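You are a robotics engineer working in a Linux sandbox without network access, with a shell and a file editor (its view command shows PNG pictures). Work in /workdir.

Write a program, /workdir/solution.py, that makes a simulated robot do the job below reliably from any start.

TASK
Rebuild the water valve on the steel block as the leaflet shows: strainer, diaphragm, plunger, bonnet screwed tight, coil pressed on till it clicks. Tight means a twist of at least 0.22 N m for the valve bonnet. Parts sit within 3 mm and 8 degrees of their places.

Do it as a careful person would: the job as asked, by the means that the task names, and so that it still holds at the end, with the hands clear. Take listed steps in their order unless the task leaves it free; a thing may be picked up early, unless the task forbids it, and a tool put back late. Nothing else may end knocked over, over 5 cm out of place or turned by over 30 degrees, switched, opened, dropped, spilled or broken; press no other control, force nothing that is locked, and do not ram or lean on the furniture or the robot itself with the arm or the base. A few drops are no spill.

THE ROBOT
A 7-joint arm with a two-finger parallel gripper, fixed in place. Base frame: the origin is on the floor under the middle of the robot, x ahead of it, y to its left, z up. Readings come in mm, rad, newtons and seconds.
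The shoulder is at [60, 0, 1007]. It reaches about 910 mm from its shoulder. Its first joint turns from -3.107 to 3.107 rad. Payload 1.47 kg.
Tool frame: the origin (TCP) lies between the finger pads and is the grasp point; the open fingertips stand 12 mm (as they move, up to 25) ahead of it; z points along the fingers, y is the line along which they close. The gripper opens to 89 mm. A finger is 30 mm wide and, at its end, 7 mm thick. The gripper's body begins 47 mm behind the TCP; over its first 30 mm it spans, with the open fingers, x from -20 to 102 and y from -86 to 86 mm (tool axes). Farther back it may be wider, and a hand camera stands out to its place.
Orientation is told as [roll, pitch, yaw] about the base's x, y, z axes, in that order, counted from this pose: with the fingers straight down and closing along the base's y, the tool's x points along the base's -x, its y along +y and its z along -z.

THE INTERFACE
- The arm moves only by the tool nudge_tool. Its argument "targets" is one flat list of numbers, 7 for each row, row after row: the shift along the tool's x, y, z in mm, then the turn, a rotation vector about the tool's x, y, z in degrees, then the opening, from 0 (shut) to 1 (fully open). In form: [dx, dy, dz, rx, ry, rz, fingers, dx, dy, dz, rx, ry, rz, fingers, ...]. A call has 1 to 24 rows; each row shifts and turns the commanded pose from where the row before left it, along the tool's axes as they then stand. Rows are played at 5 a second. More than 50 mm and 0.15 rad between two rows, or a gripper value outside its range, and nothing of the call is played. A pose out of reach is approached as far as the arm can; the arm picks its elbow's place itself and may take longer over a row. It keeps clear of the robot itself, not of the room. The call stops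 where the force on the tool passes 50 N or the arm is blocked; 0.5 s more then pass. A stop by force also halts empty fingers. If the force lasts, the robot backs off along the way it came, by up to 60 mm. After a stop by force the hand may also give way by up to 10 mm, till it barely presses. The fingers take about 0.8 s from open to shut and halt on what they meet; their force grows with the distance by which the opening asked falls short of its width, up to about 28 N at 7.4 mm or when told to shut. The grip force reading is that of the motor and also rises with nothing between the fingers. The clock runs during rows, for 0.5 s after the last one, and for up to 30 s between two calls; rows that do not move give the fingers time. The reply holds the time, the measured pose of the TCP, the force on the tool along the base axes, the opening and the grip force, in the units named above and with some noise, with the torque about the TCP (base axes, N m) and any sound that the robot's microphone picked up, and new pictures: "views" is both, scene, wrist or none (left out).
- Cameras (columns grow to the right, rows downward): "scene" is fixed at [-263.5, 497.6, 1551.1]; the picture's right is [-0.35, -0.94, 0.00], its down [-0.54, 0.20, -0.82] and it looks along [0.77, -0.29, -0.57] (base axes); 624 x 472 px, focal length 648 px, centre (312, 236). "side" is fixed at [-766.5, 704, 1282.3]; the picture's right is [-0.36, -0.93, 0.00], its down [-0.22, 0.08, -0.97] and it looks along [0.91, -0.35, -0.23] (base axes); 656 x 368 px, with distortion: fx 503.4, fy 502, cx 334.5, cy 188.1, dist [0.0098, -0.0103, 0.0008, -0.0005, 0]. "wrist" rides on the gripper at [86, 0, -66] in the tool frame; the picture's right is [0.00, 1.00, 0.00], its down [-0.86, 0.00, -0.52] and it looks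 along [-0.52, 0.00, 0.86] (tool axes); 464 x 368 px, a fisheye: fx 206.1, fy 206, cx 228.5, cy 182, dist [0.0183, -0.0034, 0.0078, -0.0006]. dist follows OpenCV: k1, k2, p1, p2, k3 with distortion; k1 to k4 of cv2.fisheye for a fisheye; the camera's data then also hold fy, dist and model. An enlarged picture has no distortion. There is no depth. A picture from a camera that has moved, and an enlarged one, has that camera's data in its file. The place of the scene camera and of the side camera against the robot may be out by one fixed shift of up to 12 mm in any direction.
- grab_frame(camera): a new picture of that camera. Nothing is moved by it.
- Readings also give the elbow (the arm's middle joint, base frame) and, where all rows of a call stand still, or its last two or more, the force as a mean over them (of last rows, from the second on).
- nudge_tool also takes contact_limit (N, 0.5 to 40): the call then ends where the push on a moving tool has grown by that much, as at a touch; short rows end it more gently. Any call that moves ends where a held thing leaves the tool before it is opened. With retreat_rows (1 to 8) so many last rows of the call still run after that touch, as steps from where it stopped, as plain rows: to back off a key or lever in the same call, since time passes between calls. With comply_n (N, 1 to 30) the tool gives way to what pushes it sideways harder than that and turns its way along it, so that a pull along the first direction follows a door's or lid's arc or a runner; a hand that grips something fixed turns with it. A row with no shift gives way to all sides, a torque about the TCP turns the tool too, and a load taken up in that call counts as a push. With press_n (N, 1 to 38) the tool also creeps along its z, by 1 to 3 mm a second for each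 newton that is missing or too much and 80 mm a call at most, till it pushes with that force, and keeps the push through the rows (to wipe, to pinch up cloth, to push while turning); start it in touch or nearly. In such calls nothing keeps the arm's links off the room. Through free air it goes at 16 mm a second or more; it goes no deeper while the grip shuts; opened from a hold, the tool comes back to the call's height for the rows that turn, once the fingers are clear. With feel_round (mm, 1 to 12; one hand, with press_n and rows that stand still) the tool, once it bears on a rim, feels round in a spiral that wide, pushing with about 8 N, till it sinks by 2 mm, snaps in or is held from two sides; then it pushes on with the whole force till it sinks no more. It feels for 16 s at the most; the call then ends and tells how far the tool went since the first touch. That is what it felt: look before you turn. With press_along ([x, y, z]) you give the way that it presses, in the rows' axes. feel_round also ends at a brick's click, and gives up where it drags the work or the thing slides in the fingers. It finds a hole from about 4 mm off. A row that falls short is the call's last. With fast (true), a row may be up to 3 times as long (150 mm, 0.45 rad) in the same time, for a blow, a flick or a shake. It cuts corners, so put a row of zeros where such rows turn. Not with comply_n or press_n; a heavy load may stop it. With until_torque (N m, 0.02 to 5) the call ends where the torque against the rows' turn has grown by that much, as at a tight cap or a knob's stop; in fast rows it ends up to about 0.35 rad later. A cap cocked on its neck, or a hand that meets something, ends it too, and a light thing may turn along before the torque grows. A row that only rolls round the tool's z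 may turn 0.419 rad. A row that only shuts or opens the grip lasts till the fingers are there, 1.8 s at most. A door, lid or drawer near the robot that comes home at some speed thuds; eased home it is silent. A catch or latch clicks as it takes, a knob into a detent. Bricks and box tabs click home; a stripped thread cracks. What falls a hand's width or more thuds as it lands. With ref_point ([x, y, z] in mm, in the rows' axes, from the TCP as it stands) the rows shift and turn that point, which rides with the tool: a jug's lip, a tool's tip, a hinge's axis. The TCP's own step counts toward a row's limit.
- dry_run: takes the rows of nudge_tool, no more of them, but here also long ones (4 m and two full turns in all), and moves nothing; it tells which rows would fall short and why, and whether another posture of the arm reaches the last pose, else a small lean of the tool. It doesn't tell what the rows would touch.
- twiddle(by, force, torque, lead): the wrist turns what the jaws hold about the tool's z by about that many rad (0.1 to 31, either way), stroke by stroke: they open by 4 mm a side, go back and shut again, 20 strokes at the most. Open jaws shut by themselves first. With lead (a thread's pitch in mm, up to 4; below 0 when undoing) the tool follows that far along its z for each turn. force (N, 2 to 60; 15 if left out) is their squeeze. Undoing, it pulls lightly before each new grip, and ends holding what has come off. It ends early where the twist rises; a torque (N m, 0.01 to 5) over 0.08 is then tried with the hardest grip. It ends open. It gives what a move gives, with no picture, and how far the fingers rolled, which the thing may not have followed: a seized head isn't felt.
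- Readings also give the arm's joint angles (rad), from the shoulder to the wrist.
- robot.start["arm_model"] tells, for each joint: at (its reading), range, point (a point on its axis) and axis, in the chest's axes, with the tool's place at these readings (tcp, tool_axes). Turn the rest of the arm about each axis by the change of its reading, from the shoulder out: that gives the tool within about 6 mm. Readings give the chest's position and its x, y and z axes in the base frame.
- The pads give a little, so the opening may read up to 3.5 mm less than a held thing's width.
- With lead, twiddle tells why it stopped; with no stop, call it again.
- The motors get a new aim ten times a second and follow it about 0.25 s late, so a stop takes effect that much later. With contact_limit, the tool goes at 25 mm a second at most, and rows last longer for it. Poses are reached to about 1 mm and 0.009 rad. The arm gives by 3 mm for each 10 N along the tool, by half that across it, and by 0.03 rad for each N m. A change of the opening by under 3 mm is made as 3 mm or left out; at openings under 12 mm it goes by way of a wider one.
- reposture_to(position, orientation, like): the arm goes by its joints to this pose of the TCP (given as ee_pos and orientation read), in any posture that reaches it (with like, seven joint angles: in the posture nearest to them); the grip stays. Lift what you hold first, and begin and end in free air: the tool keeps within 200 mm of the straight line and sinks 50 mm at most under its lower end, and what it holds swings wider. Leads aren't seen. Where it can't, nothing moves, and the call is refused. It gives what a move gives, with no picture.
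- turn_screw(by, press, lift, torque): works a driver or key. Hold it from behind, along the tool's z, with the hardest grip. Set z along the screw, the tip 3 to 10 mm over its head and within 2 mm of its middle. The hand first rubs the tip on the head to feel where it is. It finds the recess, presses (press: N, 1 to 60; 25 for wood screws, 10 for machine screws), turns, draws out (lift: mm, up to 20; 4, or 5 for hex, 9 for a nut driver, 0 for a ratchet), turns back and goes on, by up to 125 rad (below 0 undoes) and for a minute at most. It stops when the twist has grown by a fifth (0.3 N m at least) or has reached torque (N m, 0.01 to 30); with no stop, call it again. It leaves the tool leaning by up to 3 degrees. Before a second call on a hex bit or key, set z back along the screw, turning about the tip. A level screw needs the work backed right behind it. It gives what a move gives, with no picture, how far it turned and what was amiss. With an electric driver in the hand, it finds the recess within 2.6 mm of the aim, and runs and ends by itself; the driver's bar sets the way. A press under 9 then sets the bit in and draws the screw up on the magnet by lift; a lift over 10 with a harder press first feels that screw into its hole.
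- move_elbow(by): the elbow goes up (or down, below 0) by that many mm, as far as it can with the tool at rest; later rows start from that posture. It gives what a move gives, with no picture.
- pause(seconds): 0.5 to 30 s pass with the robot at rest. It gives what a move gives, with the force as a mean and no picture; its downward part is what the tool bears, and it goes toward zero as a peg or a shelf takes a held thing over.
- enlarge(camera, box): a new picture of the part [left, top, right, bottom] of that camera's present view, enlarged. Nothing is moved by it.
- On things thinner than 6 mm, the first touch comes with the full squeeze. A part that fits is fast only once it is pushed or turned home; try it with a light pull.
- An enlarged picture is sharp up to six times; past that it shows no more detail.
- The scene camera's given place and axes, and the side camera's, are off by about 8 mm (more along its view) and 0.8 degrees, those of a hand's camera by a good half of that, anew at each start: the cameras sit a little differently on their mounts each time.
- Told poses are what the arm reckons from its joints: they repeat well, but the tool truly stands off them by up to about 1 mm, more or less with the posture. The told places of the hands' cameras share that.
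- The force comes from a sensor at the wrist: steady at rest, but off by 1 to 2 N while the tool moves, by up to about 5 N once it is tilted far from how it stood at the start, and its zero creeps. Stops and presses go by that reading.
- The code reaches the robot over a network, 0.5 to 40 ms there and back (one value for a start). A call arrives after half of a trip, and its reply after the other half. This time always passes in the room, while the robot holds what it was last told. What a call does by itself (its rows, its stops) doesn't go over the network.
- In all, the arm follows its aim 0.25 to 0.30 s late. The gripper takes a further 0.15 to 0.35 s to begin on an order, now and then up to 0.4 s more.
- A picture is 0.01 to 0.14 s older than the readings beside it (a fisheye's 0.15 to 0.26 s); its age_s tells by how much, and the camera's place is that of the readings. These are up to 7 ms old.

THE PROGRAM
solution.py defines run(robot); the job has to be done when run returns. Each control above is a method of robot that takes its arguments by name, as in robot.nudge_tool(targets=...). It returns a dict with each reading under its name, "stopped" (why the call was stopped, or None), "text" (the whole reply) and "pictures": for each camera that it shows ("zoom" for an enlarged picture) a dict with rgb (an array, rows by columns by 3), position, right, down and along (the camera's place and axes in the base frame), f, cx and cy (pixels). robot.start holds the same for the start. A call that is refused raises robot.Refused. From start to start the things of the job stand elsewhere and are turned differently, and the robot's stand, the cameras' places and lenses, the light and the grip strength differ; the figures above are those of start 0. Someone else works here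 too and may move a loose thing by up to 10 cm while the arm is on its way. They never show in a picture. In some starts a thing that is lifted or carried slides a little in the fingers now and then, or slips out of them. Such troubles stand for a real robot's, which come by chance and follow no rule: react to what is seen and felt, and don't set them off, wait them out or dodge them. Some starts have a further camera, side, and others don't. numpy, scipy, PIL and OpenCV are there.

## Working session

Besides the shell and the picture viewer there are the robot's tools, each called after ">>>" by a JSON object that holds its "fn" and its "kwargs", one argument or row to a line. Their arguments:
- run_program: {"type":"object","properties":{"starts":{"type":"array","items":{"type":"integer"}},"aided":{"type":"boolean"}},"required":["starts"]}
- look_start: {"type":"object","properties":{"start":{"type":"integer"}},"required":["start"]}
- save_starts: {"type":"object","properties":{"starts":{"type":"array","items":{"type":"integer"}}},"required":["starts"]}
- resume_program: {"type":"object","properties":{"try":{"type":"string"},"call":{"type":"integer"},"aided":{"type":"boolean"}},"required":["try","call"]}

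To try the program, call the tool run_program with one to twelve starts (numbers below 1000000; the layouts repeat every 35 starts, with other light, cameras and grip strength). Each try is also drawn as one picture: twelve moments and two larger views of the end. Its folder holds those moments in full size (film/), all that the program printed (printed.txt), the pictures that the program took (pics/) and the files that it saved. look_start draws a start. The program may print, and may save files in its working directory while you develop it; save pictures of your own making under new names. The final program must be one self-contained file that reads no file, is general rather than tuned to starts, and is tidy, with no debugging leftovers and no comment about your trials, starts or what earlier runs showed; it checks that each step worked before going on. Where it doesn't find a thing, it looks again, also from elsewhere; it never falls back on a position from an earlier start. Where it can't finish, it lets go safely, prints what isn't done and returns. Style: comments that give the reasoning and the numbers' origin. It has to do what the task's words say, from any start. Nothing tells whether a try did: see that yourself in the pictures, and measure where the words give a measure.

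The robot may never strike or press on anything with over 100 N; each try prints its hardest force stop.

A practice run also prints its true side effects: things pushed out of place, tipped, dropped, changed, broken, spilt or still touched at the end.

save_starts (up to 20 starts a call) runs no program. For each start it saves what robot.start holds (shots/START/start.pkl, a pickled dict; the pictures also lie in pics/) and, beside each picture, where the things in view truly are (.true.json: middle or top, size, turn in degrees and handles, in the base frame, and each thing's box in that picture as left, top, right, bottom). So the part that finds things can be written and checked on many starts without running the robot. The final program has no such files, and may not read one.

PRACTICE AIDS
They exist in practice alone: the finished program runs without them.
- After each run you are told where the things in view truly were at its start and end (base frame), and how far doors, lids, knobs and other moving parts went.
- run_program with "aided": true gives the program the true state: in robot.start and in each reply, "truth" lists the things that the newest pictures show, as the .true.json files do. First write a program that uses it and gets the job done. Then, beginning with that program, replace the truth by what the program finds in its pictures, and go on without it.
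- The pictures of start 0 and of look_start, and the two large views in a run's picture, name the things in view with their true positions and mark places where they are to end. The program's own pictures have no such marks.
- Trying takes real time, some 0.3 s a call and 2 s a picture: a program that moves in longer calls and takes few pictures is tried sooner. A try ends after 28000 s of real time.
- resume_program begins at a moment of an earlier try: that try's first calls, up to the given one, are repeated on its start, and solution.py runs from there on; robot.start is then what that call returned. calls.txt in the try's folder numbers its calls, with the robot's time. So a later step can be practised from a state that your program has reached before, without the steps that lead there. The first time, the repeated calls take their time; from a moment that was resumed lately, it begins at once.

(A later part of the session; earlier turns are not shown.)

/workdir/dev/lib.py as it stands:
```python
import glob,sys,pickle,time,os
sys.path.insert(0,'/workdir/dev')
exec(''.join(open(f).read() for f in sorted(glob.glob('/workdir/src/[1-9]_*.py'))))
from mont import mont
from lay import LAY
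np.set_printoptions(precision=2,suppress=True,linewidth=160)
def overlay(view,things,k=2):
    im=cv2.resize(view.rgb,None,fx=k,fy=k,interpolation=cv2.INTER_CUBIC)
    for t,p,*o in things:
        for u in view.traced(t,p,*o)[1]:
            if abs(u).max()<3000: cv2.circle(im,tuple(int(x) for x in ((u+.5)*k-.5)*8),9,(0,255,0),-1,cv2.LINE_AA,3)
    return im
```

```bash
cd /workdir; cat src/6_*.py src/7_*.py
```

```text
# ---------------------------------------------------------------- finding the parts

SEEN = 0.42  # the share for the small parts, whose shiny walls hide many of their edges


def level_frame(pose):
    """The frame of a lying part: z along its axis, y level, x downward."""
    y = unit(np.cross(UP, pose[:3, 2]))
    return pose_of(pose[:3, 3], np.c_[np.cross(y, pose[:3, 2]), y, pose[:3, 2]])


def is_lying(pose):
    return abs(pose[2, 2]) < 0.8


class Finder(Bench):
    """Finds and measures the parts: loose, in the fingers, and in the valve."""

    def loose(self):
        return [part for part in self.parts if part not in self.fitted and part is not self.held]

    def ground(self, point):
        """The height of what lies under a point: the board's floor, the block or the table."""
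        for thing in self.board, self.body:
            slab = thing.solids[0]
            if slab.distance(carry(inv(thing.pose), np.r_[point[:2], self.table + 4])) < 0:
                return self.table + slab.high[2]
        return self.table

    def fit_resting(self, view, part, guess, reach):
        """Fits a part that keeps its stance and its height: that fixes its distance from one camera."""
        others = self.things(part, self.board, self.body)
        if is_lying(guess):
            return fit([view], part, guess, [.5, 3, 3, .15, .04, .3], reach, others, level_frame(guess))
        return fit([view], part, guess, [3, 3, .3, .015, .015, .1], reach, others)

    def turn_key(self, view, part, pose, others=()):
        """The pose turned about the part's axis to where its tab or terminal shows best."""
        stances = [pose_of((0, 0, 0), pose[:3, :3]) @ spin for spin in part.spins(4)]
        for _, best in search(view, part.key, stances, [pose[:3, 3]], 0.4, 0.8, others) if part.repeat else []:
            return best
        return pose

    def measure(self, part, guess):
        """A close look at a loose part within 8 mm of the guess. Returns its pose and share."""
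        middle = part.middle(guess)
        view = self.arm.zoom(middle, part.size + 16)
        others = self.things(part, self.board, self.body)
        yaws = (-.2, -.1, 0, .1, .2) if is_lying(guess) else (0,)
        stances = [turn(z=yaw) @ shift(*-middle) @ guess @ spin for yaw in yaws for spin in part.spins(20)]
        tries = [self.fit_resting(view, part, pose, 1.5)
                 for _, pose in [(0, guess)] + search(view, part, stances, [middle], 8, 1, others)]
        pose, share = max(tries, key=lambda entry: entry[1])
        if part.repeat:
            pose, share = self.fit_resting(view, part, self.turn_key(view, part, pose, others), 1.0)
        return pose, share

    def cells_for(self, part, view, centre):
        """The squares of ground, 35 mm wide, on which the view may show the part."""
        cells = np.r_[centre[:2], self.table] + grid(175, 35)
        cells = cells[view.inside(view.project(cells)) & (norm(cells - self.arm.joints.shoulder, axis=1) < 900)]
        if part.colour:
            side = int(45 * view.scale(centre))
            amount = cv2.boxFilter(view.colour(part.colour).astype(np.float32), -1, (side, side))
            u, v = np.clip(view.project(cells + 15 * UP), 0, view.size - 1).astype(int).T
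            cells = cells[amount[v, u] > 0.005]
        return [np.r_[cell[:2], height] for cell in cells
                for height in {self.ground(cell + corner) for corner in grid(35, 35)}]

    def hunt(self, part, view, centre):
        """Searches a wide view for a part in every stance, and checks the best finds close up."""
        cells, others = self.cells_for(part, view, centre), self.things(part, self.board)
        best, most = None, SEEN
        for tip in (0, *part.tips):
            finds = []
            step = 2.5 if part.size < 25 else 3.5
            for score, pose in search(view, part, part.stances(tip), cells, 17.5, step, others)[:12]:
                skin, middle = carry(pose, part.skin), part.middle(pose)
                stands = abs(skin[:, 2].min() - self.ground(middle)) < 2
                if stands and all(other.distance(skin).min() > -3 for other in others):
                    pose, share = self.fit_resting(view, part, pose, 2.5)
                    doubts = 0.1 * sum(norm(middle - place) < 10 for place in part.mirages)
                    finds.append((score + share - doubts, doubts, pose))
            checked = []
            for worth, doubts, pose in sorted(finds, key=lambda entry: -entry[0]):
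                if worth > 0.6 and len(checked) < 3 and all(norm(pose[:3, 3] - place) > 6 for place in checked):
                    checked.append(pose[:3, 3])
                    pose, share = self.measure(part, pose)
                    if share - doubts > most:
                        best, most = pose, share - doubts
                    if most > 0.65:  # no chance match of edges is that good
                        return best
        return best

    def survey_from(self, centre, roll):
        """Checks every loose part in view, and hunts for those whose place is not known."""
        if not self.travel(self.viewpoint(centre, 280, roll)):
            return
        view = self.last_survey = self.arm.zoom(centre, 185)
        board = find_board(view, self.table)
        self.board.pose = self.board.pose if board is None else board
        for part in self.loose():
            if part.pose is not None and view.inside(view.project(part.middle()), 20):
                pose, share = self.fit_resting(view, part, part.pose, 1.5)
                if share < SURE:
                    pose, share = self.measure(part, part.pose)
                part.pose = pose if share > SEEN else None
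        # The plunger's rings would match the bigger parts too, so those are ruled out first.
        for part in sorted(self.loose(), key=lambda part: (not part.colour, -part.size)):
            if part.pose is None:
                part.pose = self.hunt(part, view, centre)

    def survey(self, part):
        """Looks from more and more places till the part is found."""
        board, body = self.board.pose[:3, 3], self.body.pose[:3, 3]
        last = board if part.pose is None and self.lost_at is None else self.lost_at
        last = np.r_[(part.middle() if part.pose is not None else last)[:2], self.table]
        first = board if norm(last - board) < 130 else last
        wider = [(board + body) / 2 + carry(turn(z=angle), np.array([240, 0, 0])) for angle in circle(6)]
        for count, centre in enumerate([first, first, board, body, (board + body) / 2, *wider]):
            before = self.last_survey
            for roll in self.rolls()[count % 2:]:
                if self.last_survey is before:
                    self.survey_from(centre, roll)
            if part.pose is not None and (count or all(other.pose is not None for other in self.loose())):
                return
        raise Upset(f"the {part.name} is nowhere to be seen")

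    def track_body(self, view):
        """Measures the valve afresh in this posture of the arm, whose own small errors then cancel."""
        others = self.things(self.body, self.board)
        pose, share = fit([view], self.body, self.body.pose, [1.5, 1.5, .3, 0, 0, .01], 2.5, others)
        if share < SURE:
            pose, share = self.refit_body(view, self.body.pose)
            if share < SURE:
                raise Upset("the valve is not where it was")
        self.move_body(pose)

    def move_body(self, pose):
        """The block stays flat on the table, and what is fitted goes with it."""
        pose = shift(*pose[:2, 3], self.table) @ turn(z=heading(pose[:3, 0]))
        for part in self.fitted:
            part.pose = pose @ inv(self.body.pose) @ part.pose
        self.body.pose = pose

    def see_in_hand(self):
        """Measures how the held part sits between the pads. It can slide along them and swing about y.

        One camera tells little along its line of sight, so the part is taken to be as it was
        gripped unless its picture has clearly changed.
        """
        arm, part = self.arm, self.held
        guess = arm.tool @ self.as_gripped
        view = arm.zoom(part.middle(guess), part.size + 16)
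        pivot = arm.tool @ shift(z=fingertip(arm.width) - 8)
        others, spin = self.things(part, self.board, self.body), 0.05 if part.repeat > np.pi else 0.01
        pose, share = fit([view], part, guess, [1, 1, .3, .008, .012, spin], 1.5, others, pivot)
        stances = [turn(*pivot[:3, 1] * swing * DEG) @ shift(*-pivot[:3, 3]) @ guess for swing in range(-30, 31, 6)]
        for _, slid in search(view, part, stances, [pivot[:3, 3]], 11, 1, others, arm.tool[:3, [0, 2, 1]].T):
            slid, better = fit([view], part, slid, [3, 1, 4, .01, .1, spin], 2, others, pivot)
            change = norm(view.project(carry(slid, part.skin)) - view.project(carry(pose, part.skin)), axis=1)
            if better > share + (0.05 if change.mean() > view.scale(pivot[:3, 3]) else 0.2):
                pose, share, self.as_gripped = slid, better, inv(arm.tool) @ slid
        if share < 0.3:
            raise Upset(f"the {part.name} is not as it was in the fingers")
        part.pose, self.in_hand = pose, inv(arm.tool) @ pose

    def seated(self, part, seat):
        """Whether the part is at this pose in the body's frame, judged from two sides.

        If it is found near there, its pose is kept either way.
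        """
        arm, views = self.arm, []
        part.pose = self.body.pose @ seat
        for roll in self.rolls():
            # One view from above and a slanting one, which tells the height.
            lean, distance = (25 * DEG, 150) if views else (0, 170)
            if len(views) < 2 and self.travel(self.viewpoint(part.middle(), distance, roll, lean)):
                before = self.body.pose
                self.track_body(arm.zoom(before[:3, 3] + 30 * UP, 95))
                for view in views:  # the earlier view keeps its place against the valve
                    view.told = self.body.pose @ inv(before) @ view.told
                views.append(arm.zoom(part.middle(self.body.pose @ seat), part.size + 12))
        if len(views) < 2:
            raise Upset(f"there is no clear view of the {part.name}")
        home, others = self.body.pose @ seat, self.things(part, self.board)
        guesses = [shift(z=rise) @ self.turn_key(views[0], part, home, others) for rise in (0, 3, 7)]
        tries = [fit(views, part, guess, [2, 2, 2, .06, .06, .1], 2.5, others) for guess in guesses]
        pose, share = max(tries, key=lambda entry: entry[1])
        part.pose, self.lost_at = pose if share > SEEN else None, home[:3, 3]
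        off = inv(home) @ pose
        x, y, z = part.middle(off) - part.middle(np.eye(4))
        askew = max(tilt_of(off), abs(wrap(heading(off[:3, 0]), part.repeat)) if part.repeat else 0)
        # Two thirds of the task's 3 mm and 8 degrees; the rest is left for the error of measuring.
        return share > SEEN and np.hypot(x, y) < 2 and -3 < z < 2 and askew < 5.3 * DEG
# ---------------------------------------------------------------- handling

LEANS = np.array([0, 9, -9, 16, -16, 24, -24]) * DEG  # of the hand against a part's axis, to gain reach
STEEPEST = 62 * DEG  # a hand tilted further over the table would touch it with the box on its back
HOVER = 7.0  # between a carried part and what it is to meet


def top_grip(part, spin, lean):
    """The tool's pose in the part's frame. Leaning lowers one end of the pads, so they hold higher up."""
    width, height, ahead = part.grip
    axes = turn(z=spin) @ pose_of((0, 0, 0), FINGERS_DOWN) @ turn(y=lean)
    return shift(z=height + 12 * np.tan(abs(lean))) @ axes @ shift(-ahead, 0, -fingertip(width))


def grip_spins(part):
    """The tab is held by its flats, the coil clear of its terminal, a round part any way."""
    if part.repeat == np.pi:
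        return circle(2)
    if part.repeat:
        return np.array([-90, -70, -110, 90, 70, 110]) * DEG
    return circle(18)


class Hands(Finder):
    """Takes parts up and puts them down."""

    def take(self, part, pose, width):
        """Grips the part with the tool at this pose, after a last look at it from just above."""
        arm = self.arm
        opening = self.opening_for(part, pose, width)
        arm.set_opening(max(opening, arm.opening))
        if not self.travel(self.standing_off(part, pose)):
            raise Upset(f"there is no clear way to the {part.name}")
        arm.set_opening(opening)
        found, share = self.measure(part, part.pose)
        if share < SEEN - 0.07:
            part.mirages.append(part.middle())
            self.lost_at, part.pose = part.middle(), None
            raise Upset(f"the {part.name} is not where it was")
        # The fingers follow the part's axis, and its turn about it only where they hold it by its key.
        change = np.cross(part.pose[:3, 2], found[:3, 2]) * is_lying(found)
        if part.repeat and not is_lying(found):
            change = wrap(heading(found[:3, 0]) - heading(part.pose[:3, 0]), part.repeat) * UP
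        pose = shift(*part.middle(found)) @ turn(*change) @ shift(*-part.middle()) @ pose
        part.pose = found
        if norm(change) > 20 * DEG or self.clearance([pose], opening, part)[0] < 0.5:
            raise Upset(f"the {part.name} has moved")
        above = pose @ shift(z=-0.8 * norm(pose[:3, 3] - arm.aim[:3, 3]))
        if arm.feel(arm.corrected(above), arm.corrected(pose), force=5, step=3):
            if norm(arm.tool[:3, 3] - pose[:3, 3]) > 2.5:
                raise Upset(f"the fingers met something beside the {part.name}")
            arm.move([shift(z=1) @ arm.aim])  # that was the ground, a little higher than it looked
        self.shut_on(part, width)
        self.held, self.in_hand = part, inv(arm.tool) @ found
        self.in_hand[1, 3] -= part.middle(self.in_hand)[1]  # the fingers have centred it
        if part.give:
            self.in_hand = self.in_hand @ turn(z=heading(self.in_hand[1, :2]) - np.pi / 2)
            part.squeeze = arm.width / width
        self.as_gripped = self.in_hand
        self.lift()

    def shut_on(self, part, width):
        self.arm.set_opening(width - part.give if part.give else 0)
        # The pads' give hides up to 3.5 mm of the width, but empty fingers read under 1.
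        if not max(width - 4.5, 1.2) < self.arm.width < width + 2:
            raise Upset(f"the fingers did not get the {part.name}")

    def opening_for(self, part, pose, width):
        """Up to 9 mm of room a side, less where a neighbour is nearer than that."""
        way = [pose @ shift(z=-back) for back in (0, 12, 25)]
        return max((width + 2 * room for room in (9, 6, 4)),
                   key=lambda opening: min(self.clearance(way, opening, part).min(), (opening - width) / 2 + 3))

    def standing_off(self, part, pose):
        """Drawn back along the fingers till the part is 12 mm past their tips, in full view."""
        nearest = carry(inv(pose) @ part.pose, part.skin)[:, 2].min()
        return pose @ shift(z=nearest - 25 - 12)

    def lift(self):
        """Straight up till the held part is clear of the ground, or of the valve if it was in it."""
        arm, part = self.arm, self.held
        base = carry(arm.tool @ self.in_hand, part.skin)[:, 2].min()
        in_valve = norm((part.middle(arm.tool @ self.in_hand) - (self.body.pose @ part.seat)[:3, 3])[:2]) < 25
        rise = self.table + part.mouth + HOVER - base if in_valve else self.table + BOARD_RIM + 12 - base
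        if rise > 0:
            arm.move(between(arm.aim, shift(z=rise) @ arm.aim, 8))

    def let_go(self, room=6.0):
        """Opens the fingers by so much a side and draws them back past the part."""
        arm, part = self.arm, self.held
        part.pose, width = arm.tool @ self.in_hand, arm.width / part.squeeze
        self.held, part.squeeze = None, 1.0
        arm.set_opening(width + 2 * room + 1)
        arm.move(between(arm.aim, self.standing_off(part, arm.aim), 8))

    def placings(self, part, in_hand):
        """The spins of the part at its seat for which the hand is in reach and clear, least roll first."""
        home = self.body.pose @ part.seat
        rise = shift(z=part.mouth + HOVER - part.seat[2, 3])
        spins = np.arange(0, 2 * np.pi - 0.01, part.repeat or 20 * DEG)
        poses = [(spin, home @ turn(z=spin) @ inv(in_hand)) for spin in spins]
        for spin, pose in sorted(poses, key=lambda entry: norm(rotvec(inv(self.arm.aim) @ entry[1]))):
            gaps = self.clearance([pose, rise @ pose], part.grip[0] + 13, part)
            if gaps[0] > 0.5 and gaps[1] > 5 and all(self.reachable(p) is not None for p in (rise @ pose, pose)):
                yield spin

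    def pick(self, part):
        """Takes an upright part from above, with the least lean that suits both here and the valve."""
        width, options = part.grip[0], []
        upright = part.pose if tilt_of(part.pose) > 4 * DEG else shift(*part.pose[:3, 3]) @ turn(z=heading(part.pose[:3, 0]))
        for lean in LEANS:
            for rank, spin in enumerate(grip_spins(part)):
                pose = upright @ top_grip(part, spin, lean)
                gap = self.clearance([pose @ shift(z=-back) for back in (0, 15, 30)], width + 10, part).min()
                roll = norm(rotvec(inv(self.arm.aim) @ pose))
                if gap > 1:
                    options.append((min(gap, 8) - abs(lean) / DEG / 3 - (0.5 * rank if part.repeat else 0.3 * roll), pose))
        for _, pose in sorted(options, key=lambda entry: -entry[0]):
            if self.reachable(pose) is not None and self.route(self.standing_off(part, pose)):
                if next(self.placings(part, inv(pose) @ upright), None) is not None:
                    return self.take(part, pose, width)
        raise Upset(f"there is no room to take the {part.name}")

    def side_grips(self, part):
        """(worth, tool pose, width) for the grips from which a toppled part can be set upright.

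        The fingers close across the axis, and lean over the part's top end: what they lean now,
        they need not tilt later.
        """
        tip, ground = tilt_of(part.pose), self.ground(part.middle())
        bearings = [heading(part.pose[:3, 2])] if is_lying(part.pose) else circle(8)
        skin = carry(part.pose, part.skin)
        for (width, low, high), bearing, lean in product(part.waists, bearings, np.arange(0, 45, 5) * DEG):
            left = max(0, tip - lean - STEEPEST)  # the lean with which it would be set down
            if left > part.rights and is_lying(part.pose):
                continue
            waist = carry(part.pose, np.linspace(low, high, 20)[:, None] * UP)
            fingers = np.vstack([box.surface(3.0) for box in finger_boxes(width + 3)[::5]])
            upright = turn(z=bearing) @ turn(y=left - tip) @ turn(z=-bearing)
            for flip, along in product((0, np.pi), range(-24, 25, 2)):
                axes = turn(z=bearing) @ turn(y=lean) @ turn(z=flip) @ pose_of((0, 0, 0), FINGERS_DOWN)
                pose = shift(*waist.mean(0)) @ axes @ shift(along, 0, 10 - fingertip(width))
                pose = pose @ shift(z=min(0, carry(pose, fingers)[:, 2].min() - ground - 1.5) / np.cos(lean))
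                x, _, z = carry(inv(pose), waist).T
                held = np.mean((np.abs(x) < PAD_HALF - 1) & (z < fingertip(width) - 1.5)) * (high - low)
                spare = carry(upright @ pose, fingers)[:, 2].min() - carry(upright, skin)[:, 2].min()
                if held > 2.5 and spare > 1.5 and part.distance(carry(pose, fingers)).min() > 1:
                    yield min(held, 16) + min(spare, 4) - left / DEG / 3, pose, width

    def stand_up(self, part):
        """Turns a toppled part upright; one that is upside down goes onto its side first."""
        for _, pose, width in sorted(self.side_grips(part), key=lambda entry: -entry[0]):
            way = [pose @ shift(z=-back) for back in (0, 15, 30)]
            if self.clearance(way, width + 8, part).min() > 0.8 and self.reachable(pose) is not None:
                if self.route(self.standing_off(part, pose)):
                    spot = part.middle()
                    self.take(part, pose, width)
                    self.see_in_hand()
                    return self.put_down([spot])
        raise Upset(f"there is no room to take the toppled {part.name}")

    def blank_spots(self, radius):
        """Places on the board's floor where the last survey shows bare wood, those in the open first."""
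        view = self.last_survey
        spots = carry(self.board.pose, grid(100, 20) + BOARD_FLOOR * UP)
        spots = spots[(np.abs(carry(inv(self.board.pose), spots)[:, :2]) < np.array(BOARD_SIZE) / 2 - radius - 8).all(1)]
        marks = (view.steepness > max(4.0, 4 * view.grain)) | ~view.colour("wood")
        room = cv2.distanceTransform((~cv2.morphologyEx(marks.astype(np.uint8), cv2.MORPH_OPEN, np.ones((2, 2))).astype(bool)).astype(np.uint8), cv2.DIST_L2, 3)
        spots = spots[view.inside(view.project(spots))]
        u, v = view.project(spots).astype(int).T
        room = room[v, u] / view.scale(self.board.pose[:3, 3])
        return [spots[i] for i in np.argsort(-room)[:8] if room[i] > radius]

    def put_down(self, spots=()):
        """Sets the held part on a free spot, as upright as the hand can tilt, and lets go."""
        arm, part = self.arm, self.held
        slant = np.arctan2(self.in_hand[0, 2], -self.in_hand[2, 2])  # the tilt of the hand that rights it
        spots = [*spots, *self.blank_spots(norm(part.skin[:, :2], axis=1).max() + 3)]
        for most in STEEPEST, STEEPEST - 5 * DEG, STEEPEST - 12 * DEG, 0:
            options = []
            for (rank, spot), yaw in product(enumerate(spots), circle(12)):
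                axes = turn(z=yaw) @ pose_of((0, 0, 0), FINGERS_DOWN) @ turn(y=np.clip(slant, -most, most))
                pose = shift(*spot[:2], self.ground(spot)) @ part.resting(axes @ self.in_hand) @ inv(self.in_hand)
                way = [shift(z=10) @ pose @ shift(z=-back) for back in (0, 30, 60)]
                gap = min(self.clearance(way, arm.width + 13).min(),
                          self.distance(carry(way[0] @ self.in_hand, part.skin)).min())
                if gap > 8 and self.clearance([pose], arm.width + 13)[0] > 0.8:
                    options.append((norm(rotvec(inv(arm.aim) @ pose)) + 0.3 * rank, pose))
            for _, pose in sorted(options, key=lambda entry: entry[0]):
                if all(self.reachable(pose @ shift(z=-back)) is not None for back in (0, 60)):
                    if self.travel(shift(z=10) @ pose):
                        arm.feel(arm.corrected(shift(z=-4) @ pose), force=3, step=1)
                        self.let_go()
                        part.pose = shift(*part.middle()[:2], self.ground(part.middle())) @ part.stances(0)[0]
                        return
        raise Upset(f"there is no room to put the {part.name} down")
```

```bash
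cd /workdir; cat src/8_*.py dev/tail.py dev/tail2.py dev/ed.py dev/show.py dev/t1.py
```

```text
# ---------------------------------------------------------------- the job

TIGHT_AT, PITCH = 43.7, 2.3  # the bonnet's base over the table when it is home, and its thread
TWIST = 0.3  # N m: a third more than the 0.22 asked; the pads slip at about twice this
RIBS = 20
STRIDE = 0.13  # rad a row, of the 0.15 allowed
CLICKED_AT = 66.5  # the coil's base once its clip has taken
ATTEMPTS = 7


class Job(Hands):
    def insert(self, part):
        """Lowers the held part into its seat, by sight and then by feel, and lets go."""
        arm = self.arm
        rise = part.mouth + HOVER - part.seat[2, 3]

        def pose_at(height, spin, offset=(0, 0)):
            return self.body.pose @ part.seat @ shift(*offset, height) @ turn(z=spin) @ inv(self.in_hand)

        def sight():
            self.see_in_hand()
            self.track_body(arm.zoom(self.body.pose[:3, 3] + 30 * UP, 80))
            return inv(self.body.pose @ part.seat) @ part.pose

        self.see_in_hand()
        spin = next((s for s in self.placings(part, self.in_hand) if self.travel(pose_at(rise, s))), None)
        if spin is None:
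            raise Upset(f"there is no clear way to the valve with the {part.name}")
        # Where it catches on a rim although it seems in line, it is tried a little to each side.
        for offset in (0, 0), (0, 0), (1.2, 0), (-1.2, 0), (0, 1.2), (0, -1.2):
            for _ in range(3):
                off = sight()
                if norm(off[:2, 3]) < 3 and tilt_of(off) < 3 * DEG and off[2, 3] > rise - HOVER + 3:
                    break
                if not self.travel(pose_at(rise, spin)):
                    raise Upset(f"the {part.name} has slid too far in the fingers")
            if self.clearance([pose_at(0, spin)], arm.width)[0] < 0:
                raise Upset(f"the {part.name} has slid too far in the fingers")
            arm.feel(*[arm.corrected(pose_at(height, spin, offset)) for height in (rise - HOVER + 2, -3)], force=4)
            if sight()[2, 3] < 1.5:
                return self.let_go()
            self.lift()
        raise Upset(f"the {part.name} does not go in")

    def install(self, part):
        """Fetches a part, puts it in and makes sure that it is there."""
        if self.near_valve(part) and self.seated(part, part.seat):
            self.lost_at = None
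            return self.fitted.append(part)
        if part.pose is None or not self.near_valve(part):
            self.survey(part)
        for _ in range(3):
            if tilt_of(part.pose) > 35 * DEG:
                self.stand_up(part)
                self.survey(part)
        if tilt_of(part.pose) > 35 * DEG:
            raise Upset(f"the {part.name} does not stay upright")
        self.pick(part)
        self.insert(part)
        if not self.seated(part, part.seat):
            raise Upset(f"the {part.name} does not sit right")
        self.fitted.append(part)
        self.lost_at = None

    def near_valve(self, part):
        place = self.lost_at if part.pose is None else part.middle()
        return place is not None and norm((place - (self.body.pose @ part.seat)[:3, 3])[:2]) < 25

    def arc(self, bonnet):
        """The longest run of grips round the bonnet, clockwise, that are in reach and clear all the way down."""
        best, opening = [], bonnet.grip[0] + 14
        outward = heading(bonnet.pose[:3, 3] - self.arm.joints.shoulder) - heading(self.body.pose[:3, 0])
        for lean in LEANS:
            grips = []
            for roll in np.arange(-2.6, 2.61, STRIDE):
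                grip = top_grip(bonnet, outward - np.pi - roll, lean)
                ends = [self.body.pose @ shift(CHAMBER_X, 0, z) @ grip for z in (TIGHT_AT, bonnet.seat[2, 3] + 3)]
                clear = self.clearance(ends, opening, bonnet).min() > 4
                grips = grips + [grip] if clear and all(self.reachable(pose) is not None for pose in ends) else []
                best = grips if len(grips) > len(best) else best
            if len(best) > 15:
                break
        if len(best) < 5:
            raise Upset("there is no room to turn the bonnet")
        return best

    def read_bonnet(self, bonnet):
        """The bonnet's height in the body's frame, and the turn of its ribs within their spacing."""
        self.track_body(self.arm.zoom(self.body.pose[:3, 3] + 30 * UP, 80))
        view = self.arm.zoom(bonnet.middle(), bonnet.size + 6)
        axis = self.body.pose @ shift(CHAMBER_X)
        guesses = [axis @ shift(z=bonnet.pose[2, 3] - self.table + dz) for dz in (0, -1.5, 1.5)]
        tries = [fit([view], bonnet, guess, [.15, .15, 2, .004, .004, 0], 1.5) for guess in guesses]
        bonnet.pose, share = max(tries, key=lambda entry: entry[1])
        if share < SEEN:
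            raise Upset("the bonnet does not sit square on the valve")
        angles = heading(carry(inv(axis), view.eye)) + np.linspace(-1, 1, 120) * 2 * np.pi / RIBS * 2
        wall = np.array([np.c_[23 * np.cos(angles), 23 * np.sin(angles), z + 0 * angles] for z in range(5, 16, 2)])
        pixels = view.project(carry(bonnet.pose, wall)).astype(np.float32)
        shade = cv2.remap(view.rgb.mean(2).astype(np.float32), pixels, None, cv2.INTER_LINEAR).mean(0)
        ribs = np.angle(np.sum(np.gradient(shade) * np.hanning(len(shade)) * np.exp(1j * RIBS * angles))) / RIBS
        return bonnet.pose[2, 3] - self.table, ribs

    def bears_twist(self, bonnet, zero):
        """Winds the wrist up a degree at a time till the twist stands above TWIST for two readings at rest."""
        axis, borne = bonnet.pose[:3, 3], 0
        for _ in range(9):
            self.arm.play([shift(*axis) @ turn(z=0 if borne else -DEG) @ shift(*-axis) @ self.arm.aim])
            borne = borne + 1 if self.arm.torque[2] - zero > TWIST else 0
            if borne == 2:
                return True
        return False

    def screw_down(self, bonnet):
        """Turns the bonnet home stroke by stroke.

        Ribs snatching at the pads also make the torque jump, so one reading proves nothing. It is
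        tight once it is down and, in a fresh grip, bears the twist at rest while its ribs stay put.
        """
        arm, width, grips = self.arm, bonnet.grip[0], self.arc(bonnet)

        def pose_at(angle, height):
            return self.body.pose @ shift(CHAMBER_X, 0, height) @ turn(z=-angle) @ grips[0]

        arm.set_opening(width + 14)
        if not self.travel(self.standing_off(bonnet, pose_at(0, bonnet.pose[2, 3] - self.table))):
            raise Upset("there is no clear way to the bonnet")
        height, _ = self.read_bonnet(bonnet)
        if arm.feel(arm.corrected(pose_at(0, height)), force=5, step=3):
            raise Upset("the fingers met something beside the bonnet")
        arm.move([arm.aim])
        height, ribs = self.read_bonnet(bonnet)
        for stroke in range(30):
            # Briskly down to 0.7 mm short of home, as the height is good to half that; then slowly.
            room, free = STRIDE * (len(grips) - 1), (height - TIGHT_AT - 0.7) / PITCH * 2 * np.pi
            brisk = free > 0.4
            angles = np.arange(0, min(room, free), STRIDE) if brisk else np.arange(0, min(room, 2.5), 0.04)
            heights, zero = height - PITCH * angles / (2 * np.pi), arm.torque[2]
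            # Till the thread has taken, it is pressed on lightly: 1 mm of the arm's give is 2 to 3 N.
            press = 1.0 if height > bonnet.seat[2, 3] - 1 else 0.0
            poses = [arm.corrected(pose_at(angle, z - press)) for angle, z in zip(angles, heights)]
            self.shut_on(bonnet, width)
            stopped = arm.play(poses[1:], until_torque=2 * TWIST if brisk else TWIST)
            bore_it = stopped and height < TIGHT_AT + 1.5 and self.bears_twist(bonnet, zero)
            done = np.argmin([norm(rotvec(inv(pose) @ arm.tool)) for pose in poses])
            arm.set_opening(width + 14)
            bonnet.pose = shift(z=heights[done] - height) @ bonnet.pose
            back = np.linspace(angles[done], 0, int(angles[done] / STRIDE) + 2)
            arm.move([arm.corrected(pose_at(angle, heights[done])) for angle in back])
            before, (height, ribs) = ribs, self.read_bonnet(bonnet)
            # Within one rib's spacing, the ribs tell how far it went.
            stood = angles[done] < 15 * DEG and abs(wrap(ribs - before, 2 * np.pi / RIBS)) < 3 * DEG
            if bore_it and stood and height < TIGHT_AT + 1:
                return arm.move(between(arm.aim, self.standing_off(bonnet, arm.aim), 8))
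        raise Upset("the bonnet does not come tight")

    def press_home(self, coil):
        """Presses on the coil's top, a fingertip each side of the bonnet's tube, till its clip takes.

        The grip alone would slide at 16 N, and the clip needs about 20.
        """
        arm, opening = self.arm, 18.5
        arm.set_opening(opening)
        top = self.body.pose @ coil.seat @ shift(z=coil.height)
        # Leaning, the fingertips bear with their lower edge, so that edge goes over the middle.
        poses = [top @ turn(z=spin) @ pose_of((0, 0, 0), FINGERS_DOWN) @ turn(y=lean)
                 @ shift(PAD_HALF * np.sign(lean), 0, -fingertip(opening)) for lean in LEANS for spin in circle(12)]
        poses.sort(key=lambda pose: 10 * tilt_of(pose @ turn(y=np.pi)) + norm(rotvec(inv(arm.aim) @ pose)))
        pose = next((p for p in poses if self.reachable(p) is not None and self.travel(shift(z=14) @ p)), None)
        if pose is None:
            raise Upset("there is no clear way to the top of the coil")
        before = self.body.pose
        self.track_body(arm.zoom(before[:3, 3] + 30 * UP, 80))
        pose = arm.corrected(self.body.pose @ inv(before) @ pose)
        touched = arm.feel(shift(z=8) @ pose, shift(z=-6) @ pose, force=4)
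        if not touched or arm.tool[2, 3] > pose[2, 3] + 2.5:
            raise Upset("the fingers did not land on the coil")
        for force in 26, 36:
            if "snap" not in arm.heard and "click" not in arm.heard:
                arm.feel(shift(z=-23) @ arm.aim, force=force, step=1)
        arm.move(between(arm.aim, shift(z=25) @ pose, 8))
        if "snap" not in arm.heard and "click" not in arm.heard:
            raise Upset("the coil has not clicked")

    def check_result(self):
        """A last look at the two parts that still show."""
        strainer, coil = self.parts[0], self.parts[-1]
        for part, seat in (strainer, strainer.seat), (coil, shift(CHAMBER_X, 0, CLICKED_AT)):
            if not self.seated(part, seat):
                raise Upset(f"the {part.name} does not sit right")

    def recover(self):
        """Ends with the hand empty and clear, and with the valve's place known."""
        arm, part = self.arm, self.held
        if part:
            try:
                self.lift()
                self.see_in_hand()
            except Upset:
                self.lost_at = arm.tool[:3, 3]
                self.held, part.squeeze, part.pose = None, 1.0, None
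            else:
                self.put_down()
        arm.set_opening(arm.width + 12)
        arm.move(between(arm.aim, self.drawn_in(arm.aim @ shift(z=-45)), 8))

    def rebuild(self):
        strainer, diaphragm, plunger, bonnet, coil = self.parts
        self.to_do = [("find the valve and the parts", self.get_bearings)]
        self.to_do += [(f"fit the {part.name}", partial(self.install, part)) for part in self.parts[:4]]
        self.to_do += [("screw the bonnet tight", partial(self.screw_down, bonnet)),
                       ("fit the coil", partial(self.install, coil)),
                       ("press the coil home", partial(self.press_home, coil)),
                       ("check the result", self.check_result)]
        while self.to_do:
            for attempt in range(ATTEMPTS):
                try:
                    if attempt:
                        self.recover()
                    self.to_do[0][1]()
                    break
                except Upset as trouble:
                    print(f"{self.to_do[0][0]}: {trouble}")
            else:
                raise GiveUp(f"{ATTEMPTS} attempts at this step failed")
            self.to_do.pop(0)


def run(robot):
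    job = Job(robot)
    try:
        job.rebuild()
        print("The valve is rebuilt.")
    except (GiveUp, robot.Refused) as reason:
        print(f"Stopped: {reason}. Not done: {', '.join(name for name, _ in job.to_do)}.")

# ================= debugging tail (never part of the final program)
import pickle as _pk, time as _tm, traceback as _tb
np.set_printoptions(precision=2,suppress=True,linewidth=170)
_LOG=[]; _T={}; _t0=_tm.time()
def _truth(r):
    for t in r.get('truth') or []: _T[t['name'].split()[-1]]=t
class _Spy:
    def __init__(s,r): s._r=r; s.start=r.start; s.Refused=r.Refused; s.t=0; _truth(r.start)
    def __getattr__(s,n):
        f=getattr(s._r,n)
        def g(**k):
            r=f(**k); _truth(r); s.t=r.get('t',s.t)
            if r.get('stopped'): print(f'      [{s.t:.0f}] {n} stopped: {r["stopped"][:70]} F={r.get("wrist_force")} T={r.get("ft_torque")}')
            if r.get('heard'): print(f'      [{s.t:.0f}] HEARD {r["heard"]}')
            for kk in r:
                if 'short' in kk: print('      ',kk,r[kk])
            return r
        return g
_view=Arm.view
def _v(self,pic):
    v=_view(self,pic); v.idx=len(_LOG)
    _LOG.append(dict(pic=pic,tool=self.tool.copy(),width=self.width,mend=self.mend.copy(),truth=dict(_T),q=self.angles.copy(),tag='',fits=[])); return v
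Arm.view=_v
_fit=fit
def fit(views,thing,guess,doubt,reach,others=(),about=None):
    pose,share=_fit(views,thing,guess,doubt,reach,others,about)
    i=getattr(views[-1],'idx',None)
    if i is not None: _LOG[i]['fits'].append(dict(name=thing.name,guess=guess,pose=pose,share=share,doubt=doubt,reach=reach,about=about,others=[(o.name,o.pose.copy()) for o in others]))
    return pose,share
_move=Arm.move
def _m(self,poses):
    q=self.angles
    for p in poses:
        s=self.joints.solve(q,p); q=q if s is None else s[0]
    _move(self,poses); gap=inv(poses[-1])@self.tool
    if abs(q-self.angles).max()>.25 or norm(gap[:3,3])>1.5 or norm(rotvec(gap))>.012: print('      move: gap',gap[:3,3],rotvec(gap)/DEG,'q',self.angles,'dq',self.angles-q)
Arm.move=_m
def _wrapm(cls,name,fmt=None):
    f=getattr(cls,name)
    def g(self,*a,**k):
        t=_tm.process_time(); r=f(self,*a,**k)
        print(f'  [{self.robot.t:.0f}s pic {len(_LOG)} cpu {_tm.process_time()-t:.1f}] {name}',*[x.name for x in a if hasattr(x,'name')],fmt(self,r,*a) if fmt else '')
        return r
    setattr(cls,name,g)
def _ps(p): return 'None' if p is None else f'{p[:3,3]} y{heading(p[:3,0])/DEG:.1f} t{tilt_of(p)/DEG:.1f}'
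def _tr(n):
    t=_T.get(n); return '' if not t else f'TRUE {t["centre"]} y{t.get("yaw")} t{t.get("tilt")}'
_wrapm(Bench,'locate_board',lambda s,r:_ps(s.board.pose)+_tr('board'))
_wrapm(Bench,'map_obstacles',lambda s,r,*a:(f'{_ps(s.leaflet.pose@shift((s.leaflet.solids[0].low[0]+s.leaflet.solids[0].high[0])/2))} w{(s.leaflet.solids[0].high-s.leaflet.solids[0].low)[0]:.0f}' if s.leaflet else 'NO LEAFLET')+f' clutter {0 if s.clutter is None else s.clutter.n} '+_tr('leaflet'))
_wrapm(Bench,'find_body',lambda s,r,*a:_ps(s.body.pose)+_tr('body'))
_wrapm(Bench,'calibrate',lambda s,r:_ps(s.body.pose)+f' mend {s.arm.mend[:3,3]} {rotvec(s.arm.mend)/DEG}')
def _tp(part,pose):
    t=_T.get(part.name)
    if pose is None: return 'None '+_tr(part.name)
    if not t: return _ps(pose)
    c=carry(pose,np.array([0,3. if part.name=='coil' else 0,dict(strainer=13.3,diaphragm=10,plunger=14,bonnet=28,coil=14)[part.name]]))
    return f'err {c-t["centre"]} y{heading(pose[:3,0])/DEG:.1f}/{t["yaw"]} t{tilt_of(pose)/DEG:.1f}/{t["tilt"]}'
_wrapm(Finder,'measure',lambda s,r,p,g:f'{r[1]:.2f} '+_tp(p,r[0]))
_wrapm(Finder,'hunt',lambda s,r,p,*a:_tp(p,r))
_wrapm(Finder,'survey')
_wrapm(Finder,'track_body',lambda s,r,*a:f'{_LOG[-1]["fits"][-1]["share"]:.2f} '+_ps(s.body.pose))
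_wrapm(Finder,'see_in_hand',lambda s,r:f'{[round(float(f["share"]),2) for f in _LOG[-1]["fits"]]} w{s.arm.width} in_hand {s.in_hand[:3,3]} sl{np.arctan2(s.in_hand[0,2],-s.in_hand[2,2])/DEG:.1f} seat {(inv(s.body.pose@s.held.seat)@s.held.pose)[:3,3]} '+_tp(s.held,s.held.pose)+f' TH{carry(inv(s.arm.tool),np.array(_T[s.held.name]["centre"]))}')
_wrapm(Finder,'seated',lambda s,r,p,seat:f'{r} {[round(float(f["share"]),2) for f in _LOG[-1]["fits"]]} '+('' if p.pose is None else _ps(inv(s.body.pose@seat)@p.pose))+' '+_tp(p,p.pose))
_wrapm(Hands,'take',lambda s,r,*a:f'w{s.arm.width} tilt {norm(split(s.arm.tool)[1])/DEG:.0f} q7 {s.arm.angles[6]:.2f}')
_wrapm(Hands,'pick'); _wrapm(Hands,'stand_up'); _wrapm(Hands,'put_down',lambda s,r,*a:f'tilt {norm(split(s.arm.tool)[1])/DEG:.0f}')
_wrapm(Job,'insert',lambda s,r,*a:f'tilt {norm(split(s.arm.tool)[1])/DEG:.0f} q7 {s.arm.angles[6]:.2f}')
_wrapm(Job,'arc',lambda s,r,*a:len(r)); _wrapm(Job,'read_bonnet',lambda s,r,b:f'z {r[0]:.2f} ribs {r[1]/DEG:.1f} sh {max(f["share"] for f in _LOG[-1]["fits"]):.2f} '+_tr('bonnet')+f' body y{_T.get("body",{}).get("yaw")}')
_wrapm(Job,'press_home'); _wrapm(Job,'recover')
_init=Job.__init__
def _i(self,robot):
    global _J
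    _J=self; _init(self,robot)
Job.__init__=_i
_run=run
def run(robot):
    robot=_Spy(robot)
    try: _run(robot)
    except Exception: _tb.print_exc(file=__import__('sys').stdout)
    finally:
        for l in _LOG: l['table']=_J.table; l['board']=_J.board.pose; l['body']=_J.body.pose; l['leaflet']=_J.leaflet and (_J.leaflet.pose,_J.leaflet.solids[0].low,_J.leaflet.solids[0].high)
        _pk.dump(_LOG,open('log.pkl','wb')); print('real',_tm.time()-_t0,'robot',robot.t)
_bt=Job.bears_twist
def _b(self,b,z):
    r=_bt(self,b,z); print('      bears',r,self.arm.torque,z); return r
Job.bears_twist=_b
def sub(f,a,b,c=1):
    f='/workdir/src/'+f; s=open(f).read(); assert s.count(a)>=1,(f,a); open(f,'w').write(s.replace(a,b,c))
def block(f,a,b,new):
    f='/workdir/src/'+f; s=open(f).read(); i=s.index(a); j=s.index(b,i) if b else len(s); open(f,'w').write(s[:i]+new+s[j:])
from t1 import *
# show.py run i j ... : pictures with their best fit drawn
L,V=load(sys.argv[1]); ims=[];lab=[]
P={p.name:p for p in valve_parts()}; P['valve body']=valve_body()
idx=[]
for a in sys.argv[2:]:
    idx+=list(range(int(a.split('-')[0]),int(a.split('-')[-1])+1))
for i in idx:
    l=L[i]; v=V[i]; F=l['fits'] or (L[i+2]['fits'] if i+2<len(L) and len(L[i+2]['fits'])==3 else [])
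    th=[]
    if F:
        f=max(F,key=lambda f:f['share']); oth=[]
        for n,p in f['others']:
            if n in P: o=__import__('copy').copy(P[n]); o.pose=p; oth.append(o)
        t=P[f['name']]; t.squeeze=l['width']/16 if f['name']=='diaphragm' and l['width']<15 else 1
        th=[(t,f['pose'],oth)]
    ims.append(overlay(v,th)); lab.append(f"{i} "+(f"{f['name']} {f['share']:.2f}" if F else ''))
n=len(ims); c=2 if n<=4 else 3 if n<=6 else 4 if n<=12 else 6
mont(ims,'/workdir/v/a.png',c,1800//c if c>2 else 700,lab)
exec(open('/workdir/dev/lib.py').read())
def load(run):
    L=pickle.load(open(f'/workdir/runs/{run}/log.pkl','rb')); mend=L[-1]['mend']
    V=[View(l['pic'],mend,Thing('f',finger_boxes(l['width'])+HAND_BOXES[:1],pose=l['tool'])) for l in L]
    return L,V
if __name__=='__main__':
  ims=[]
  for run in sys.argv[1:]:
    L,V=load(run)
    for a,b in ((0,1),(2,3)):
        P=stereo_points(V[a],V[b]); im=cv2.resize(V[a].rgb,None,fx=2,fy=2)
        for p,u in zip(P,V[a].project(P)):
            cv2.circle(im,tuple(int(x) for x in u*2),2,(255,0,0) if p[2]>770 else (0,255,0) if p[2]>730 else (0,0,255),-1)
        ims.append(im)
  mont(ims,'/workdir/v/a.png',2,800)
```

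```bash
cd /workdir; cat runs/021_start3/printed.txt | cut -c1-260 | head -90; ls runs/021_start3
```

```text
  [1s pic 0 cpu 0.1] locate_board [485.49 221.85 745.27] y170.4 t0.0TRUE [488.0, 226.0, 757.0] y171.0 t0
  [14s pic 4 cpu 0.0] map_obstacles [683.53  88.22 742.44] y177.8 t60.2 w420 clutter 0 TRUE [693.0, -10.0, 883.0] y179.0 t0
  [24s pic 5 cpu 8.1] find_body [724.75 204.44 752.7 ] y137.0 t0.0TRUE [721.0, 209.0, 778.0] y137.0 t0
  [41s pic 11 cpu 1.0] calibrate [725.01 210.02 754.53] y141.0 t0.0 mend [-7.24  2.28  0.55] [-0.99  2.28 -3.41]
  [41s pic 11 cpu 0.0] map_obstacles [693.12 100.36 754.53] y-174.8 t60.4 w420 clutter 0 TRUE [693.0, -10.0, 883.0] y179.0 t0
  [44s pic 13 cpu 0.2] measure coil 0.84 err [  1.84 -10.3    3.71] y-23.8/-27.0 t1.2/0
  [44s pic 13 cpu 0.6] hunt coil err [  1.84 -10.3    3.71] y-23.8/-27.0 t1.2/0
  [44s pic 14 cpu 0.1] measure diaphragm 0.91 err [-3.42 -7.88  4.53] y-2.0/-25.0 t0.7/0
  [44s pic 14 cpu 0.3] hunt diaphragm err [-3.42 -7.88  4.53] y-2.0/-25.0 t0.7/0
  [44s pic 15 cpu 0.2] measure strainer 0.24 err [ -4.69 -10.83   8.86] y-101.0/1.0 t0.4/90
  [44s pic 16 cpu 0.3] measure strainer 0.82 err [-6.73 -5.34  4.84] y-174.3/1.0 t88.0/90
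  [44s pic 16 cpu 1.0] hunt strainer err [-6.73 -5.34  4.84] y-174.3/1.0 t88.0/90
  [44s pic 17 cpu 0.1] measure bonnet 0.34 err [-26.61  70.32   9.47] y11.8/-13.0 t1.1/90
  [44s pic 18 cpu 0.1] measure bonnet 0.44 err [ 0.68 -6.4   5.19] y22.2/-13.0 t88.5/90
  [44s pic 19 cpu 0.1] measure bonnet 0.28 err [ 5.51 -7.88  2.04] y164.3/-13.0 t108.5/90
  [44s pic 19 cpu 14.6] hunt bonnet err [ 0.68 -6.4   5.19] y22.2/-13.0 t88.5/90
  [44s pic 20 cpu 0.1] measure plunger 0.46 err [13.93 20.29  4.6 ] y-0.0/79.0 t0.9/0
  [44s pic 21 cpu 0.1] measure plunger 0.93 err [ -1.52 -11.42   4.47] y-0.7/79.0 t0.3/0
  [44s pic 21 cpu 0.6] hunt plunger err [ -1.52 -11.42   4.47] y-0.7/79.0 t0.3/0
  [44s pic 21 cpu 17.2] survey strainer 
  [72s pic 22 cpu 0.3] measure strainer 0.35 err [ 1.1  -1.67  4.99] y-66.7/1.0 t87.9/90
  [78s pic 22 cpu 0.5] take strainer w17.3 tilt 10 q7 2.11
fit the strainer: the strainer is not as it was in the fingers
  [83s pic 24 cpu 0.2] recover 
  [84s pic 26 cpu 0.1] measure diaphragm 0.95 err [2.91 0.45 4.51] y-2.0/-25.0 t0.4/0
  [84s pic 27 cpu 0.1] measure plunger 0.92 err [ 4.76 -3.47  4.4 ] y-4.0/79.0 t1.1/0
  [84s pic 28 cpu 0.1] measure bonnet 0.68 err [7.64 2.09 5.29] y45.0/-3.0 t88.6/90
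  [84s pic 29 cpu 0.3] measure coil 0.84 err [ 7.7  -2.14  3.15] y-23.4/-27.0 t0.8/0
  [84s pic 30 cpu 0.2] measure strainer 0.23 err [ 4.77 -5.17  8.83] y-169.9/23.0 t0.6/90
  [84s pic 31 cpu 0.3] measure strainer 0.26 err [0.56 0.9  4.35] y36.1/23.0 t90.3/90
  [84s pic 32 cpu 0.3] measure strainer 0.29 err [ -3.41 -25.98  12.86] y-159.6/23.0 t88.9/90
  [84s pic 32 cpu 2.3] hunt strainer None TRUE [498.0, 312.0, 759.0] y23.0 t90
  [92s pic 34 cpu 0.1] measure diaphragm 0.33 err [-5.73  1.36  4.5 ] y-2.0/-25.0 t1.5/0
  [92s pic 35 cpu 0.1] measure plunger 0.37 err [-1.13 -0.67  4.38] y-4.0/79.0 t1.3/0
  [92s pic 36 cpu 0.1] measure bonnet 0.31 err [-0.76 10.88  4.28] y-164.8/-3.0 t90.7/90
  [92s pic 37 cpu 0.2] measure coil 0.20 err [ 2.48 -0.34  3.12] y-174.8/-27.0 t1.4/0
  [92s pic 38 cpu 0.2] measure coil 0.84 err [-3.18 -0.23  4.27] y-23.1/-27.0 t1.2/0
  [92s pic 38 cpu 0.6] hunt coil err [-3.18 -0.23  4.27] y-23.1/-27.0 t1.2/0
  [92s pic 39 cpu 0.1] measure diaphragm 0.95 err [-7.81  2.36  4.53] y-3.2/-25.0 t0.7/0
  [92s pic 39 cpu 0.3] hunt diaphragm err [-7.81  2.36  4.53] y-3.2/-25.0 t0.7/0
  [92s pic 40 cpu 0.2] measure strainer 0.39 err [-6.82 -4.55  8.72] y-154.2/23.0 t1.0/90
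  [92s pic 41 cpu 0.3] measure strainer 0.83 err [-10.37   2.15   4.72] y-154.7/23.0 t87.9/90
  [92s pic 41 cpu 1.5] hunt strainer err [-10.37   2.15   4.72] y-154.7/23.0 t87.9/90
  [92s pic 42 cpu 0.1] measure bonnet 0.20 err [-24.15  79.45   9.53] y0.1/-3.0 t1.0/90
  [92s pic 43 cpu 0.1] measure bonnet 0.68 err [-3.42  4.77  4.22] y-154.3/-3.0 t90.7/90
  [92s pic 43 cpu 7.4] hunt bonnet err [-3.42  4.77  4.22] y-154.3/-3.0 t90.7/90
  [92s pic 44 cpu 0.1] measure plunger 0.26 err [14.82 29.34  4.53] y0.0/79.0 t0.8/0
  [92s pic 45 cpu 0.1] measure plunger 0.91 err [-6.36 -1.28  4.47] y-0.1/79.0 t1.1/0
  [92s pic 45 cpu 0.6] hunt plunger err [-6.36 -1.28  4.47] y-0.1/79.0 t1.1/0
  [92s pic 45 cpu 14.1] survey strainer 
fit the strainer: there is no room to take the toppled strainer
  [106s pic 45 cpu 0.0] recover 
  [108s pic 47 cpu 0.3] measure strainer 0.54 err [-9.83  2.51  4.44] y-154.6/23.0 t87.9/90
  [108s pic 48 cpu 0.1] measure plunger 0.92 err [-5.92 -0.96  4.42] y-0.1/79.0 t1.3/0
  [108s pic 48 cpu 0.6] survey strainer 
fit the strainer: there is no room to take the toppled strainer
  [112s pic 48 cpu 0.0] recover 
  [113s pic 50 cpu 0.3] measure strainer 0.58 err [-10.05   2.48   4.27] y25.3/23.0 t87.7/90
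  [113s pic 51 cpu 0.1] measure plunger 0.90 err [-5.94 -1.17  4.38] y-0.0/79.0 t1.3/0
  [113s pic 51 cpu 0.6] survey strainer 
fit the strainer: there is no room to take the toppled strainer
  [117s pic 51 cpu 0.0] recover 
  [119s pic 53 cpu 0.3] measure strainer 0.57 err [-10.18   2.37   4.04] y25.4/23.0 t87.8/90
  [119s pic 54 cpu 0.1] measure plunger 0.91 err [-6.06 -1.27  4.33] y-0.1/79.0 t1.4/0
  [119s pic 54 cpu 0.6] survey strainer 
fit the strainer: there is no room to take the toppled strainer
  [123s pic 54 cpu 0.0] recover 
  [124s pic 56 cpu 0.3] measure strainer 0.62 err [-9.96  2.11  3.83] y25.3/23.0 t87.7/90
  [124s pic 57 cpu 0.1] measure plunger 0.86 err [-5.94 -1.61  4.29] y0.1/79.0 t1.3/0
  [124s pic 57 cpu 0.6] survey strainer 
fit the strainer: there is no room to take the toppled strainer
  [128s pic 57 cpu 0.0] recover 
  [129s pic 59 cpu 0.3] measure strainer 0.63 err [-10.21   2.13   3.61] y25.3/23.0 t87.7/90
  [129s pic 60 cpu 0.1] measure plunger 0.91 err [-6.03 -1.67  4.24] y0.1/79.0 t1.3/0
  [129s pic 60 cpu 0.6] survey strainer 
fit the strainer: there is no room to take the toppled strainer
Stopped: 7 attempts at this step failed. Not done: fit the strainer, fit the diaphragm, fit the plunger, fit the bonnet, screw the bonnet tight, fit the coil, press the coil home, check the result.
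real 177.7169210910797 robot 129.4
calls.txt
film
film.png
log.pkl
pics
printed.txt
solution.py
```

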